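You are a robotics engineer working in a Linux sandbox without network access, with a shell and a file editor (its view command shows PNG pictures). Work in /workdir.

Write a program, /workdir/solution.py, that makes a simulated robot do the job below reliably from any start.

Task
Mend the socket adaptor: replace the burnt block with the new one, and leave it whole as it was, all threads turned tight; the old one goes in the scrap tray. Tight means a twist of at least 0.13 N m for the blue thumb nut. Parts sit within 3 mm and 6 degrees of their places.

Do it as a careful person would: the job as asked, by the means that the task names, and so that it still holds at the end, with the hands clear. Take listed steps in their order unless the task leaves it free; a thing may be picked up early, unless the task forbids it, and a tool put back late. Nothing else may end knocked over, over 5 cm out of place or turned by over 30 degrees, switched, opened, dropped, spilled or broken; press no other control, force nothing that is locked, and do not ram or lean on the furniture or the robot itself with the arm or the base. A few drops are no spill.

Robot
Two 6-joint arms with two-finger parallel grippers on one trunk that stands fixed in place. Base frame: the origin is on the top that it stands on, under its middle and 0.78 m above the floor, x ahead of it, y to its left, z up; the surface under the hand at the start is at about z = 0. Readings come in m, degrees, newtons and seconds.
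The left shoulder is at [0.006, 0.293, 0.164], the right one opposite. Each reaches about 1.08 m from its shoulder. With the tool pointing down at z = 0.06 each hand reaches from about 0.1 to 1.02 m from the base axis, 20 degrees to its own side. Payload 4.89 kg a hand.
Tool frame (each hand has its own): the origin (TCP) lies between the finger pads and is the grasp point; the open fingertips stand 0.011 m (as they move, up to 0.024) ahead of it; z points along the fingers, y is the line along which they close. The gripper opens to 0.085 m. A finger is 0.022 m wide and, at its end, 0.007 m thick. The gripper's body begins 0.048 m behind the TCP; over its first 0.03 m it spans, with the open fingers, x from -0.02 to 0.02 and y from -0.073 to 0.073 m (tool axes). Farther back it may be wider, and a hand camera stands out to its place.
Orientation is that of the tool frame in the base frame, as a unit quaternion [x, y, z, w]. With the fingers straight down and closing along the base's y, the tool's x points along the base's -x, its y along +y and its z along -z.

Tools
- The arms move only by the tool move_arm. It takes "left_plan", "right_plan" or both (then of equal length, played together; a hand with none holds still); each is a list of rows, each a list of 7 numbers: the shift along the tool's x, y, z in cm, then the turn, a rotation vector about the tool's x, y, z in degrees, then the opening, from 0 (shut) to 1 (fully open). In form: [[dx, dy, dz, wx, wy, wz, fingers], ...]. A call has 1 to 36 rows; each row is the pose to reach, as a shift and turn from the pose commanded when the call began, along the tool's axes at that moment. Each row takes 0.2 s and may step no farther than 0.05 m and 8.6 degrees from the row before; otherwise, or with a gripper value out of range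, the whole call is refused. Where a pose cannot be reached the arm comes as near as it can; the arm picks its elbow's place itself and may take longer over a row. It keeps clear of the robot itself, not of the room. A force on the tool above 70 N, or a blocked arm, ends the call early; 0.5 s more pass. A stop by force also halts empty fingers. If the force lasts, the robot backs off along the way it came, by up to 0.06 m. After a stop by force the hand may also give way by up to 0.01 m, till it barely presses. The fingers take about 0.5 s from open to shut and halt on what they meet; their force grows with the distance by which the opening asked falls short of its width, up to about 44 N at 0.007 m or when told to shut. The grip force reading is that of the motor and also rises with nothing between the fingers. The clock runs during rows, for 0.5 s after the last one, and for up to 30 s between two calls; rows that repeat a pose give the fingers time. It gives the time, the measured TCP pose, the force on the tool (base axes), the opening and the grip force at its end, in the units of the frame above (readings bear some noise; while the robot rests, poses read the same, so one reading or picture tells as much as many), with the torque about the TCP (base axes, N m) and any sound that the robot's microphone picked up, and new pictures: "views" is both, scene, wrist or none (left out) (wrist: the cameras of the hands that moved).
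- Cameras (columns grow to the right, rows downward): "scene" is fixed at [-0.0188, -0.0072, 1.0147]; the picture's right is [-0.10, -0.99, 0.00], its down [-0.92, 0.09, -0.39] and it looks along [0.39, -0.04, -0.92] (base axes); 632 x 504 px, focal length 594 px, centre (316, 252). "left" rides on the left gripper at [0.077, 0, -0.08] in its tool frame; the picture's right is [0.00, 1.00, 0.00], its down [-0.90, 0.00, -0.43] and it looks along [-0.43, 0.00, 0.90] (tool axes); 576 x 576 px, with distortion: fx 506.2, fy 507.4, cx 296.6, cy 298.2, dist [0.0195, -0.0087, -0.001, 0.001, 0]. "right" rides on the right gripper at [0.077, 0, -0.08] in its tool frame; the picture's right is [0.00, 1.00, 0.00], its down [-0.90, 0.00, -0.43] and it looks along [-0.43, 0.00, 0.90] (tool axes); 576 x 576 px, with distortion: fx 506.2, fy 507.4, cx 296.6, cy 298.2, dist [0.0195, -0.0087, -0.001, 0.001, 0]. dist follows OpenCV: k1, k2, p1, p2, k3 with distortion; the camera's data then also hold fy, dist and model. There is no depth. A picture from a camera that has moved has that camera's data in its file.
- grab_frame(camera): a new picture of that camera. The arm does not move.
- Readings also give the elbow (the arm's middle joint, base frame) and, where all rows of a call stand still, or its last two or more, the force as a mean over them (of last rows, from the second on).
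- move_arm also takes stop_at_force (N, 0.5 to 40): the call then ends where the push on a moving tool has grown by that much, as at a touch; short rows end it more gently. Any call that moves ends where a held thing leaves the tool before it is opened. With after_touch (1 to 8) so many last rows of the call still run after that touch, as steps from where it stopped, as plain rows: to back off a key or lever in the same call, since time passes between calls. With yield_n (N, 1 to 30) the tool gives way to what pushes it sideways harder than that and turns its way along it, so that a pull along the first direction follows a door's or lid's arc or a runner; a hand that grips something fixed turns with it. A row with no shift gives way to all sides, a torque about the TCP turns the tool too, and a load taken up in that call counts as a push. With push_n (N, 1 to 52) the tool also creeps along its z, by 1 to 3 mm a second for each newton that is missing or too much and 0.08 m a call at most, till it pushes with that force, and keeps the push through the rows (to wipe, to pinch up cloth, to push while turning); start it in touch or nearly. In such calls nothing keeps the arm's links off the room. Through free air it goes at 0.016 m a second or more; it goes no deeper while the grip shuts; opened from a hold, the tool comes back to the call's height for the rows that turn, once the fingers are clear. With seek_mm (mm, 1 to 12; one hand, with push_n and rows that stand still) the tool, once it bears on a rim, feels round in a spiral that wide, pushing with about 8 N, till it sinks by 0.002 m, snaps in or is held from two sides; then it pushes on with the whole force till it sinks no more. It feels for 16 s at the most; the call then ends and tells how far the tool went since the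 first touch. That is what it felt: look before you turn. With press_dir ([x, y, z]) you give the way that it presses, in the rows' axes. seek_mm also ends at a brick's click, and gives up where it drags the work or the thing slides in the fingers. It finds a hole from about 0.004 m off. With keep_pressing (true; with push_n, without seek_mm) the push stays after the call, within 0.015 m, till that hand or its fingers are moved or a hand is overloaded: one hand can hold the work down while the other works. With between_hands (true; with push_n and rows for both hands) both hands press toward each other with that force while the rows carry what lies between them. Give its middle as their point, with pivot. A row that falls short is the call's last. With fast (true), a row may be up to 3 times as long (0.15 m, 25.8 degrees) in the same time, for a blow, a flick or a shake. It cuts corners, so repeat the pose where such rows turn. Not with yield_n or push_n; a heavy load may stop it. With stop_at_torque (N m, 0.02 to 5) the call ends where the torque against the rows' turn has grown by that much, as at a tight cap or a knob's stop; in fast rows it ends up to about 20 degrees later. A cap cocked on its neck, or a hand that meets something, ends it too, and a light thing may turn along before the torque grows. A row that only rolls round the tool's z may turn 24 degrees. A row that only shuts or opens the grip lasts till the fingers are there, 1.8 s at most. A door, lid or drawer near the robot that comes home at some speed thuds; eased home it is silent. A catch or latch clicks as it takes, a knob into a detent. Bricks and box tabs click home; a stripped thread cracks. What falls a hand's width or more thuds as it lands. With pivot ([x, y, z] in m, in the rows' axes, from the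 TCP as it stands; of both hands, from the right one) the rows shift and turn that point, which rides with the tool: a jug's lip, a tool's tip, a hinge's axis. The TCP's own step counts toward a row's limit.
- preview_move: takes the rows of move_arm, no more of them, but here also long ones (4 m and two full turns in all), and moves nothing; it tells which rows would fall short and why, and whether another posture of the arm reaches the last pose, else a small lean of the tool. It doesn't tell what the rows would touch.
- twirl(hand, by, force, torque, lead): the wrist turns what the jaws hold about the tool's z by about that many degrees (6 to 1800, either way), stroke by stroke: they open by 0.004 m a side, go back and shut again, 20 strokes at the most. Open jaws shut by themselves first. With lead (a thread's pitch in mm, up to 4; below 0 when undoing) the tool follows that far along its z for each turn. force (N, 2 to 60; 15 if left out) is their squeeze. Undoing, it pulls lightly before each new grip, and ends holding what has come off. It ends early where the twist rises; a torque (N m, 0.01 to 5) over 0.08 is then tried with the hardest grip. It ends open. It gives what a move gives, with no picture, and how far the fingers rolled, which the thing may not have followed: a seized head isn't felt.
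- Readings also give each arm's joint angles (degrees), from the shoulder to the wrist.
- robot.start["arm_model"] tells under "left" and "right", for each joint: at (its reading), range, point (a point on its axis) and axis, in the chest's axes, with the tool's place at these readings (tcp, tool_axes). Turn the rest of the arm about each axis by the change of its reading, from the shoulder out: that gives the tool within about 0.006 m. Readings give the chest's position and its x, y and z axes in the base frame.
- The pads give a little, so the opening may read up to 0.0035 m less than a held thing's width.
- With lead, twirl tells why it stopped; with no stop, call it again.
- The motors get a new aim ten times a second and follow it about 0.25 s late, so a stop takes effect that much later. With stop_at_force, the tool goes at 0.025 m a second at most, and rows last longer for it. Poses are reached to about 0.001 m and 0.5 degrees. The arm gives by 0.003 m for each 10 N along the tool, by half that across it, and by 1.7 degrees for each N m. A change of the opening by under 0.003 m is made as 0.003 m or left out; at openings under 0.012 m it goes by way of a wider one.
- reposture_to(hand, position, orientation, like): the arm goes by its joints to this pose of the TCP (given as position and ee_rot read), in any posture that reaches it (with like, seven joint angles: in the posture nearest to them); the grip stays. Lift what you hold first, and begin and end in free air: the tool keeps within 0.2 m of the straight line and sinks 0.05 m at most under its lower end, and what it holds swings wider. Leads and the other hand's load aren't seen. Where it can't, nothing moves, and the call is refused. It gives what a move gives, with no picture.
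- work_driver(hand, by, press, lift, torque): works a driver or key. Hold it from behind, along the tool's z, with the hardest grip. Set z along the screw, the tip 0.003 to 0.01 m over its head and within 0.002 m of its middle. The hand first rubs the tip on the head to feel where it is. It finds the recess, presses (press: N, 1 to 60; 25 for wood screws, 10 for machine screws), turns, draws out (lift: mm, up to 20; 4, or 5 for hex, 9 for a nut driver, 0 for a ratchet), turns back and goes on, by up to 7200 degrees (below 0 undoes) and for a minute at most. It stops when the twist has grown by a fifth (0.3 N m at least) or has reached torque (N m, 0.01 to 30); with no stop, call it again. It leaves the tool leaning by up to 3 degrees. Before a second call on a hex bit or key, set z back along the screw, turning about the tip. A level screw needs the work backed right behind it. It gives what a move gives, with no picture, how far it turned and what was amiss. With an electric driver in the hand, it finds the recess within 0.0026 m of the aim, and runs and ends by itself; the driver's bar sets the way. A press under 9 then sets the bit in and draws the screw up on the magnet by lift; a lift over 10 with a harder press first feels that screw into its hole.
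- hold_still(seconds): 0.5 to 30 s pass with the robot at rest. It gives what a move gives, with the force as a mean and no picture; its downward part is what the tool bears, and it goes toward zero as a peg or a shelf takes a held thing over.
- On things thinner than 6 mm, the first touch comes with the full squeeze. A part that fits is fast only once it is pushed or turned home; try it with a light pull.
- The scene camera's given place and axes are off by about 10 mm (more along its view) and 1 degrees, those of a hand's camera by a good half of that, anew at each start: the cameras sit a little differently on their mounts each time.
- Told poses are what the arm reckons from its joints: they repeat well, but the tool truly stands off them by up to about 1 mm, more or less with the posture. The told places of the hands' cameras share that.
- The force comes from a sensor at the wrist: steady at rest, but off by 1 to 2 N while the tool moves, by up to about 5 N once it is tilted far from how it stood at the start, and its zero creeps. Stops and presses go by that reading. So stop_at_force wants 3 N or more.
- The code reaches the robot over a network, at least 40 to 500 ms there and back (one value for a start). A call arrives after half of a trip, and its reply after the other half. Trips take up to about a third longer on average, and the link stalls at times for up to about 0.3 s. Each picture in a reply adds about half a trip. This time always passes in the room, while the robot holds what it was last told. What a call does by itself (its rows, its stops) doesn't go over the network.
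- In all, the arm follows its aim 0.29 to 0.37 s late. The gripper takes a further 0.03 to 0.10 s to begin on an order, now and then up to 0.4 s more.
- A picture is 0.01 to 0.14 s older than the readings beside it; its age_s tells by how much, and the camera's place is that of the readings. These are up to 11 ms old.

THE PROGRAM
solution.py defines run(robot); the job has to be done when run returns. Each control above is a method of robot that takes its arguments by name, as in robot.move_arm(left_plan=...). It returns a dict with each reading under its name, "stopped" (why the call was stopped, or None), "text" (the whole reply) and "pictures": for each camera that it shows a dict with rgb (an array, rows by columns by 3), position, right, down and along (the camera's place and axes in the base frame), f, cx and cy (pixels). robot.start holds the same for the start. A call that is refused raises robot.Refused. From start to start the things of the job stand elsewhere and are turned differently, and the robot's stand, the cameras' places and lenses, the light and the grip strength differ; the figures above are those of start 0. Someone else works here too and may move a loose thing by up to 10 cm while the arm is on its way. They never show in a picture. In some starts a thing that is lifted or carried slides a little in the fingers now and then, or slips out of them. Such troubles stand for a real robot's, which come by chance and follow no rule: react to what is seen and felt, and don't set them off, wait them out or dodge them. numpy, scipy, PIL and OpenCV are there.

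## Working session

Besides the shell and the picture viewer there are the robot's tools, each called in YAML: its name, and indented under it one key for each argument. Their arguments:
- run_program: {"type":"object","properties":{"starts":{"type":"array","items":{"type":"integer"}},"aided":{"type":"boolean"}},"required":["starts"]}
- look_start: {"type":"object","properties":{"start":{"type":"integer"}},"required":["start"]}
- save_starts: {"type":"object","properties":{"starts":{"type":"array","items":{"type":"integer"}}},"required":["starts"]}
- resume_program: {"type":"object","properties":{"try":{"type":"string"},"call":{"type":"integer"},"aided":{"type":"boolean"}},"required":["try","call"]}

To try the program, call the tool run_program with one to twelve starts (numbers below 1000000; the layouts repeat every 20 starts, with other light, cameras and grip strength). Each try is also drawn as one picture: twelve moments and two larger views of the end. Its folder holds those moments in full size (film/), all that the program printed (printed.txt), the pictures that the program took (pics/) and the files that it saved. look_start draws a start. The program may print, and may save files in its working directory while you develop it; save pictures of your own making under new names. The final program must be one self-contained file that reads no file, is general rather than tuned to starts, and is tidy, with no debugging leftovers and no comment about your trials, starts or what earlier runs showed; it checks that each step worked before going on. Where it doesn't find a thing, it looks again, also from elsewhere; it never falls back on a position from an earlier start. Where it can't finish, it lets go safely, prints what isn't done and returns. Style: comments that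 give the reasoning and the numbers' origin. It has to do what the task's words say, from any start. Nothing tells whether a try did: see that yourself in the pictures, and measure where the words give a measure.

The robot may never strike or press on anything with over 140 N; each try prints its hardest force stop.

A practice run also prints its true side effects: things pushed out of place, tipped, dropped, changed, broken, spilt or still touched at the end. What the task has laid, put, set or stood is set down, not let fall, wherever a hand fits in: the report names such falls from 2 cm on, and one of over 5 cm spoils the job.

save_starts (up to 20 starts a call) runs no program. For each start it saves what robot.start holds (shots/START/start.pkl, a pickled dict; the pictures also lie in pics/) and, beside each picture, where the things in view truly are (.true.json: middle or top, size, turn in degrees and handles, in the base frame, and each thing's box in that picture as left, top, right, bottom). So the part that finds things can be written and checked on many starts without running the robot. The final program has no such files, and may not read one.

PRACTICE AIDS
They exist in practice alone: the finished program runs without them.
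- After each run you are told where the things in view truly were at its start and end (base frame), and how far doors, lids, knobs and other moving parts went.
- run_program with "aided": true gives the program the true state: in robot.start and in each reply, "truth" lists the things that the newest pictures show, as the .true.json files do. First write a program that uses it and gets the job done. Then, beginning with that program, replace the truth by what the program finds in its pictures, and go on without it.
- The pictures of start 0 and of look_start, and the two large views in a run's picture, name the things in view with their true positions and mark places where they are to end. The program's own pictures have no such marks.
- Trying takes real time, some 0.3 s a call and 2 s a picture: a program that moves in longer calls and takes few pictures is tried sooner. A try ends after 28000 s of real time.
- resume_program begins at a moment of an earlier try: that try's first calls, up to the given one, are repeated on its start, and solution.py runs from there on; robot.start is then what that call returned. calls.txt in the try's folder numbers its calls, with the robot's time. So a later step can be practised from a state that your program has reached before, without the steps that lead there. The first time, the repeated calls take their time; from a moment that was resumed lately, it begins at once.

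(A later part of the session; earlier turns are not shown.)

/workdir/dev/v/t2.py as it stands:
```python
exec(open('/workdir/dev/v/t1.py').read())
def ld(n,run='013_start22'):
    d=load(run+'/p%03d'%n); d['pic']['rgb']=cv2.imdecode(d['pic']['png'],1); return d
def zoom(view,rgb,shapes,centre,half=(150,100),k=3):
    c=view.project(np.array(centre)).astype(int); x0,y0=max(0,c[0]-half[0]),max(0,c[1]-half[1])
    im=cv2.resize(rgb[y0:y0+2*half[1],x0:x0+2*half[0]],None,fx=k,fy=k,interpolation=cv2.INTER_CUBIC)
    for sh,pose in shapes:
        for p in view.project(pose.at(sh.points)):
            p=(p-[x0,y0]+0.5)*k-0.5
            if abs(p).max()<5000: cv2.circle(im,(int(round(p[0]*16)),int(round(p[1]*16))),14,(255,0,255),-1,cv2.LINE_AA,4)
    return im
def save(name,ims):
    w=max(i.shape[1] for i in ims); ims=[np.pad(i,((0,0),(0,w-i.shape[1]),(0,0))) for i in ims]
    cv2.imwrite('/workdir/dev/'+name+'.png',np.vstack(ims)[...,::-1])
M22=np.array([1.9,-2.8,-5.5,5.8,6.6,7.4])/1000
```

```bash
cd /workdir && cat src/z_debug.py dev/exp_drop.py dev/v/env.py; ls runs | tail -40; ls dev dev/v
```

```text
# ---- development only ----
import pickle as _pk, traceback as _tb, time as _time
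class _Spy:
    def __init__(s, robot):
        s._r=robot; s.start=robot.start; s.Refused=robot.Refused; s.n=0; s.t0=_time.time(); s.truth=robot.start.get('truth'); s.last=robot.start; s.job=None; s.log=[]; s.f=open('log.txt','w')
    def say(s,*a):
        print(*a,file=s.f,flush=True)
    def __getattr__(s,name):
        fn=getattr(s._r,name)
        def call(**kw):
            r=fn(**kw)
            if name=='preview_move':
                if 'fall short' in r['text']: s.say('   ?? preview',r['text'][:150])
                return r
            s.n+=1
            if name=='grab_frame':
                s.truth=r.get('truth'); j=s.job; cam=kw['camera']; pic=dict(r['pictures'][cam]); pic['png']=cv2.imencode('.png',pic.pop('rgb'))[1]
                _pk.dump({'pic':pic,'p':j.arm.pose.t,'q':Rotation.from_matrix(j.arm.pose.R).as_quat(),'width':j.arm.width,'truth':s.truth,'mount':j.mount,'held':j.held and j.held.shape.name,
                          'base':j.bench and (j.bench.base.R,j.bench.base.t),'grasp':j.grasp and (j.grasp.R,j.grasp.t)},open('p%03d.pkl'%s.n,'wb'))
                s.say(s.n,'PIC',' '.join('%s%s y%d t%d;'%(t['name'].split()[-2][:3]+t['name'].split()[-1][:3],np.round(np.array(t['centre'])*1000).astype(int).tolist(),t['yaw'],t['tilt']) for t in (s.truth or []) if 'centre' in t and any(k in t['name'] for k in('block','adaptor','nut','plate','tray'))))
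            else:
                s.last=r; h='left' if 'left_plan' in kw else 'right'
                R=Pose(Rotation.from_quat(r[h+'_ee_rot']).as_matrix(),r[h+'_position'])
                extra=[l for l in r['text'].split('\n') if not l.startswith(('left','right','chest','clock','stopped'))]
                s.say(s.n,'%.0fs'%r['clock'],'[%.0f]'%(_time.time()-s.t0),name[:4],len(kw.get(h+'_plan',[])),{k:v for k,v in kw.items() if 'plan' not in k} or '',np.round(R.t*1000,1).tolist(),'y%.1f t%.1f'%(R.yaw,R.tilt),'w%.1f'%(r[h+'_grip_width']*1000),'F',list(r[h+'_wrist_force']),'Mz',r[h+'_moment'][2],'j7',r[h+'_joint angles'][6],('STOP '+r['stopped'][:200].replace('stopped in row','row').replace('(right hand): the ','').replace('force on the tool changed by as much as was asked','touch').split('; the')[0]) if r['stopped'] else '',extra or '')
            return r
        return call
def _fmt(x):
    if isinstance(x,Pose): return '%s y%.1f t%.1f'%(np.round(x.t*1000,1).tolist(),x.yaw,x.tilt)
    if isinstance(x,Part): return x.shape.name
    if isinstance(x,Shape): return x.name
    if isinstance(x,Grip): return 'Grip '+_fmt(x.tool)+' op%.0f room%.1f'%(x.opening*1000,x.room*1000)
    if isinstance(x,Found): return '%s s%.2f v%.2f'%(_fmt(x.pose),x.score,x.seen)
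    if isinstance(x,View): return 'view'
    if isinstance(x,(list,tuple)): return '['+', '.join(_fmt(y) for y in x[:2])+']'
    if isinstance(x,(bool,np.bool_,type(None),int,float,str)): return str(x)
    if isinstance(x,np.ndarray): return str(np.round(x,4).tolist())
    return ''
_run=run
_SPY=[None]
def _trace(owner,name,args=True):
    get=(lambda: owner[name]) if isinstance(owner,dict) else (lambda: getattr(owner,name))
    fn=get()
    def w(*a,**k):
        t0=_time.process_time()
        try: r=fn(*a,**k)
        except Exception as e:
            _SPY[0].say('   !!',name,repr(e)); raise
        dt=_time.process_time()-t0
        _SPY[0].say('   >>',name,' '.join(_fmt(x) for x in a if isinstance(x,(Part,Shape))),'->',_fmt(r),('grasp '+_fmt(a[0].grasp)) if name in('check_grasp','hold') and a[0].grasp else _fmt(a[1].pose) if name=='range_nut' else '','(%.1fs)'%dt if dt>1.5 and name in('find','free_place','plan_grip') else '')
        return r
    if isinstance(owner,dict): owner[name]=w
    else: setattr(owner,name,w)
for _n in ('find','calibrate'): _trace(globals(),_n)
for _n in ('spot_adaptor','plan_grip','free_place','hold','check_grasp','put_on','is_seated','scrap','start_nut','tighten','search','pick','undo','run_down','range_nut','drag','plan_drag','stud','take_stock','anywhere','set_down','inspect','right'):
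    for _c in (Job,Bench):
        if hasattr(_c,_n): _trace(_c,_n)
_init=Job.__init__
def _init2(self,robot):
    robot.job=self; _init(self,robot)
Job.__init__=_init2
def run(robot):
    spy=_SPY[0]=_Spy(robot)
    try: _run(spy)
    except Exception: print(_tb.format_exc()[-1500:])
    print('calls',spy.n,'clock',spy.last['clock'],'wall %.0f'%(_time.time()-spy.t0),'began',_time.strftime('%H:%M:%S',_time.gmtime(spy.t0)))

# ---- synthetic drops (development only) ----
import random as _rnd
_DROP={'fuse':None,'n':0,'want':None,'count':{}}
_old_getattr=_Spy.__getattr__
def _ga(s,name):
    call=_old_getattr(s,name)
    if name!='move_arm': return call
    def c(**kw):
        f=_DROP['fuse']
        if f is None or not s.job.held or 'right_plan' not in kw or 'stop_at_force' in kw or 'push_n' in kw or kw['right_plan'][-1][6]>0:
            if not s.job or not s.job.held or 'stop_at_force' in kw: _DROP['fuse']=None
            return call(**kw)
        rows=[list(r) for r in kw['right_plan']]
        if f>=len(rows):
            _DROP['fuse']=f-len(rows); return call(**kw)
        for r in rows[f:]: r[6]=min(1,(s.job.held.shape.width+0.02)/FULL)
        rows=rows[:f+3]
        call(right_plan=rows); r=dict(call(right_plan=[[0]*7])); r['stopped']='held thing left the tool (synthetic)'
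        _DROP['fuse']=None; _DROP['n']+=1; nm=s.job.held.shape.name; _DROP['count'][nm]=_DROP['count'].get(nm,0)+1
        _DROP['last']=(nm,np.round(np.array(r['right_position'])*1000).astype(int).tolist())
        return r
    return c
_Spy.__getattr__=_ga
_hold=Job.hold
def _hold2(self,part):
    _hold(self,part)
    nm=part.shape.name
    if not getattr(self,'no_drop',False) and _DROP['want'](nm,_DROP['count'].get(nm,0),self): _DROP['fuse']=_rnd.randint(2,10)
Job.hold=_hold2
_KEY={'thumb nut':'nut','cover':'cover','guard plate':'plate','burnt block':'burnt','new block':'new b'}
def _report(job):
    nm,at=_DROP.pop('last')
    job.arm.rest()
    seen={}
    for v in job.overviews(job.bench.base.t,(0,90)):
        for t in _SPY[0].truth or []:
            if _KEY[nm] in t['name'] and 'centre' in t: seen[tuple(np.round((np.array(t['centre'])-[*job.bench.base.t[:2],0])*1000/5).astype(int)*5)]=(t['yaw'],t['tilt'])
    b=np.round(job.bench.base.t*1000).astype(int)
    print('DROP',nm,'p%d'%_SPY[0].n,'from',[at[0]-b[0],at[1]-b[1],at[2]],'->',' '.join('%d,%d,%d y%d t%d;'%(*k,*v) for k,v in seen.items()))
_pick=Job.pick
def _pick2(self,part):
    if 'last' in _DROP: _report(self)
    _pick(self,part)
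Job.pick=_pick2
def _exp(robot):
    _rnd.seed(); mode=_rnd.choice(MODES)
    print('mode',mode)
    _DROP['want']=lambda nm,n,job: nm in mode and n<mode[nm] and _rnd.random()<0.8
    job=Job(robot); job.clear_left_arm(); job.survey()
    for what,how in job.steps()[:STEPS]:
        try: how()
        except Trouble as e:
            print('TROUBLE',what,e)
            if job.held or not any(k in what for k in ('nut','burnt')): break
    job.withdraw()
_run=_exp
exec(open('/workdir/dev/v/model.py').read())
for f in ('e_arm','f_job'): exec(open(f'/workdir/src/{f}.py').read())
class FakeArm(Arm):
    def __init__(s,T,wrist=45): s.aim=s.pose=T; s.wrist=wrist-T.yaw; s.foot=np.array([0.006,-0.293,0.164])
def F(p): return None if p is None else '%s y%.1f t%.1f'%(np.round(p.t*1000,1).tolist(),p.yaw,p.tilt)
014_start23
014_start24
014_start25
014_start26
014_start27
014_start28
014_start29
014_start30
014_start31
014_start32
015_start33
015_start34
015_start35
015_start36
016_start33
017_start33
018_start37
018_start38
018_start39
018_start40
018_start41
018_start42
018_start43
018_start44
018_start45
018_start46
018_start48
018_start53
019_start101
019_start102
019_start103
019_start104
019_start106
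019_start107
019_start109
019_start110
019_start111
019_start112
019_start114
019_start115
dev:
crops.py
e1.py
e10.py
e11.py
e2.py
e3.py
e4.py
e5.py
e6.py
e7.py
e8.py
e9.py
exp1.py
exp_drop.py
exp_reach.py
lib0.py
lib1.py
sheet.py
src_v1
src_v2
v
z1.png

dev/v:
b1.py
b2.py
b3.py
b4.py
cal2.py
col.py
core0.py
env.py
g1.py
g2.py
m1.py
model.py
mount1.npy
nb.py
s1.py
t1.py
t2.py
```

```bash
cd /workdir && cat dev/crops.py dev/v/model.py; grep -h 'slipped' runs/01[0-8]*/printed.txt | sort | uniq -c; for d in runs/01[0-8]*; do n=$(grep -c slipped $d/printed.txt); [ $n -gt 0 ] && echo $d $n $(grep slipped $d/printed.txt | cut -c5-12); done; ls runs/018_start48 | grep -v pkl
```

```text
# crops of pictures round a true thing:  crops.py OUT  run:key:tiltmin:tiltmax:half_mm ...
import sys,glob,pickle
exec(open('/workdir/dev/v/env.py').read())
out=[]
for spec in sys.argv[2:]:
    run,key,lo,hi,half,k=spec.split(':'); c=[]
    for f in sorted(glob.glob('/workdir/runs/%s/p*.pkl'%run)):
        d=pickle.load(open(f,'rb'))
        for t in d['truth'] or []:
            if key in t['name'] and 'centre' in t and float(lo)<=t['tilt']<=float(hi):
                pic=dict(d['pic']); pic['rgb']=cv2.imdecode(pic['png'],1); v=View(pic,d['mount']); p=v.project(np.array(t['centre'])); dist=np.linalg.norm(v.camera.t-t['centre'])
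                if 90<p[0]<486 and 60<p[1]<360: c.append((round(dist,2),f,p,pic['rgb'],t))
    c.sort(key=lambda e:e[:2]); used=[]
    for dist,f,p,rgb,t in c:
        if any(np.linalg.norm(p-u)<25 for u in used): continue
        used.append(p); h=float(half)/1000*506/dist
        im=cv2.warpAffine(rgb,np.array([[150/h,0,150-p[0]*150/h],[0,150/h,150-p[1]*150/h]]),(300,300),flags=cv2.INTER_CUBIC)[...,::-1].copy()
        cv2.putText(im,'%s %s t%d'%(run[-3:],f[-8:-4],t['tilt']),(3,14),0,0.5,(0,255,255),1); out.append(im)
        if len(used)>=int(k): break
while len(out)%5: out.append(out[0]*0)
cv2.imwrite(sys.argv[1],np.vstack([np.hstack(out[i:i+5]) for i in range(0,len(out),5)]))
exec(open('/workdir/dev/v/t2.py').read())
def outward(rows,kind):
    t=rows[:,3:]; n=np.cross(t,UP)
    if kind=='outline': n*=np.sign((n*rows[:,:3]).sum(1))[:,None]
    return n
def refine(shape,groups,items,iters=2):
    """groups: list of (name, rows, kind); items: (view, pose)"""
    par=np.zeros((len(groups),2))
    for it in range(iters):
        rows=[r.copy() for _,r,_ in groups]
        for k,(n,r,kind) in enumerate(groups):
            rows[k][:,:3]+=par[k,0]*outward(r,kind)+par[k,1]*UP
        sh=Shape('x',np.array([shape.length,shape.width,shape.height])*1000,None,rows)
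        gid=np.concatenate([np.full(len(r),k) for k,r in enumerate(rows)]); N=np.vstack([outward(r,kind) for _,r,kind in groups])
        H=np.eye(2*len(groups))*1.0; b=-par.ravel()*1.0; sc=[]
        for v,p in items:
            f=fit([v],sh,p,(.003,.003,0,0,0,.05),reaches=(6,4,3,2,2)); P=f.pose; sc.append(f.score)
            if f.score<0.5: continue
            pixel,normal,off,w,seen=v.edges(P.at(sh.points),sh.tangents@P.R.T,3)
            d=lambda dp: ((v.project(P.at(sh.points+dp*1e-4))-pixel)*normal).sum(1)*10
            A=np.column_stack([x for k in range(len(groups)) for x in (d(N)*(gid==k),d(UP)*(gid==k))])
            B=np.column_stack([d(np.array([1,0,0])),d(np.array([0,1,0])),d(np.cross(UP,sh.points)*20)])
            w=w/(1+(off/1.2)**2)
            K=np.linalg.solve((B.T*w)@B+1e-6*np.eye(3),(B.T*w)); A2=A-B@(K@A); o2=off-B@(K@off)
            H+=(A2.T*w)@A2; b+=(A2.T*w)@o2
        par+=np.linalg.solve(H,b).reshape(-1,2)
        print('score %.2f n=%d'%(np.mean(sc),len(sc)),{g[0]:np.round(p,2).tolist() for g,p in zip(groups,par)})
    return par
def pics(pattern):
    for f in sorted(glob.glob('/workdir/runs/'+pattern+'/p*.pkl')):
        d=pickle.load(open(f,'rb'))
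        if d['base'] is None: continue
        d['pic']['rgb']=None; d['file']=f; yield d
def mk(d):
    d['pic']['rgb']=cv2.imdecode(d['pic']['png'],1); v,T=view_of(d,d['mount'])
    return (View(d['pic'],d['mount']) if d['held'] else v),T
def items_for(pattern,name,shape,zmax=.16):
    out=[]
    for d in pics(pattern):
        for t in d['truth'] or []:
            if name in t['name'] and not d['held'] and d['p'][2]<zmax and np.hypot(*(np.array(t['centre'])-d['p'])[:2])<0.01 and t['tilt']==0 and t['centre'][2]<0.03:
                v,T=mk(d); out.append((v,flat(*t['centre'][:2],d['base'][1][2]+BOARD_TOP+shape.height,t['yaw'])))
    return out
      1 The cover slipped out of the fingers.
      2 The guard plate slipped out of the fingers.
      1 The new block slipped out of the fingers.
      1 The thumb nut slipped out of the fingers.
runs/018_start40 1 cover sl
runs/018_start41 1 guard pl
runs/018_start46 2 guard pl thumb nu
runs/018_start48 1 new bloc
calls.txt
film
film.png
log.txt
pics
printed.txt
solution.py
```

```bash
cd /workdir && python3 dev/crops.py /tmp/c1.png 019_start102:nut:80:100:22:5 019_start104:nut:80:100:22:5 019_start106:nut:80:100:22:5 019_start114:nut:80:100:22:5; grep -il 'slip\|left the tool' runs/00*/printed.txt runs/01[0-7]*/printed.txt runs/01[0-7]*/log.txt 2>/dev/null; python3 - <<'E'
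import glob,cv2,numpy as np
fs=sorted(glob.glob('/workdir/shots/*/pics/*scene.png'))
print(len(fs),fs[:3])
ims=[cv2.resize(cv2.imread(f),(316,252),interpolation=cv2.INTER_AREA) for f in fs[:20]]
while len(ims)%5: ims.append(ims[0]*0)
cv2.imwrite('/tmp/c2.png',np.vstack([np.hstack(ims[i:i+5]) for i in range(0,len(ims),5)]))
E
```

```text
20 ['/workdir/shots/0/pics/000_scene.png', '/workdir/shots/1/pics/000_scene.png', '/workdir/shots/10/pics/000_scene.png']
```

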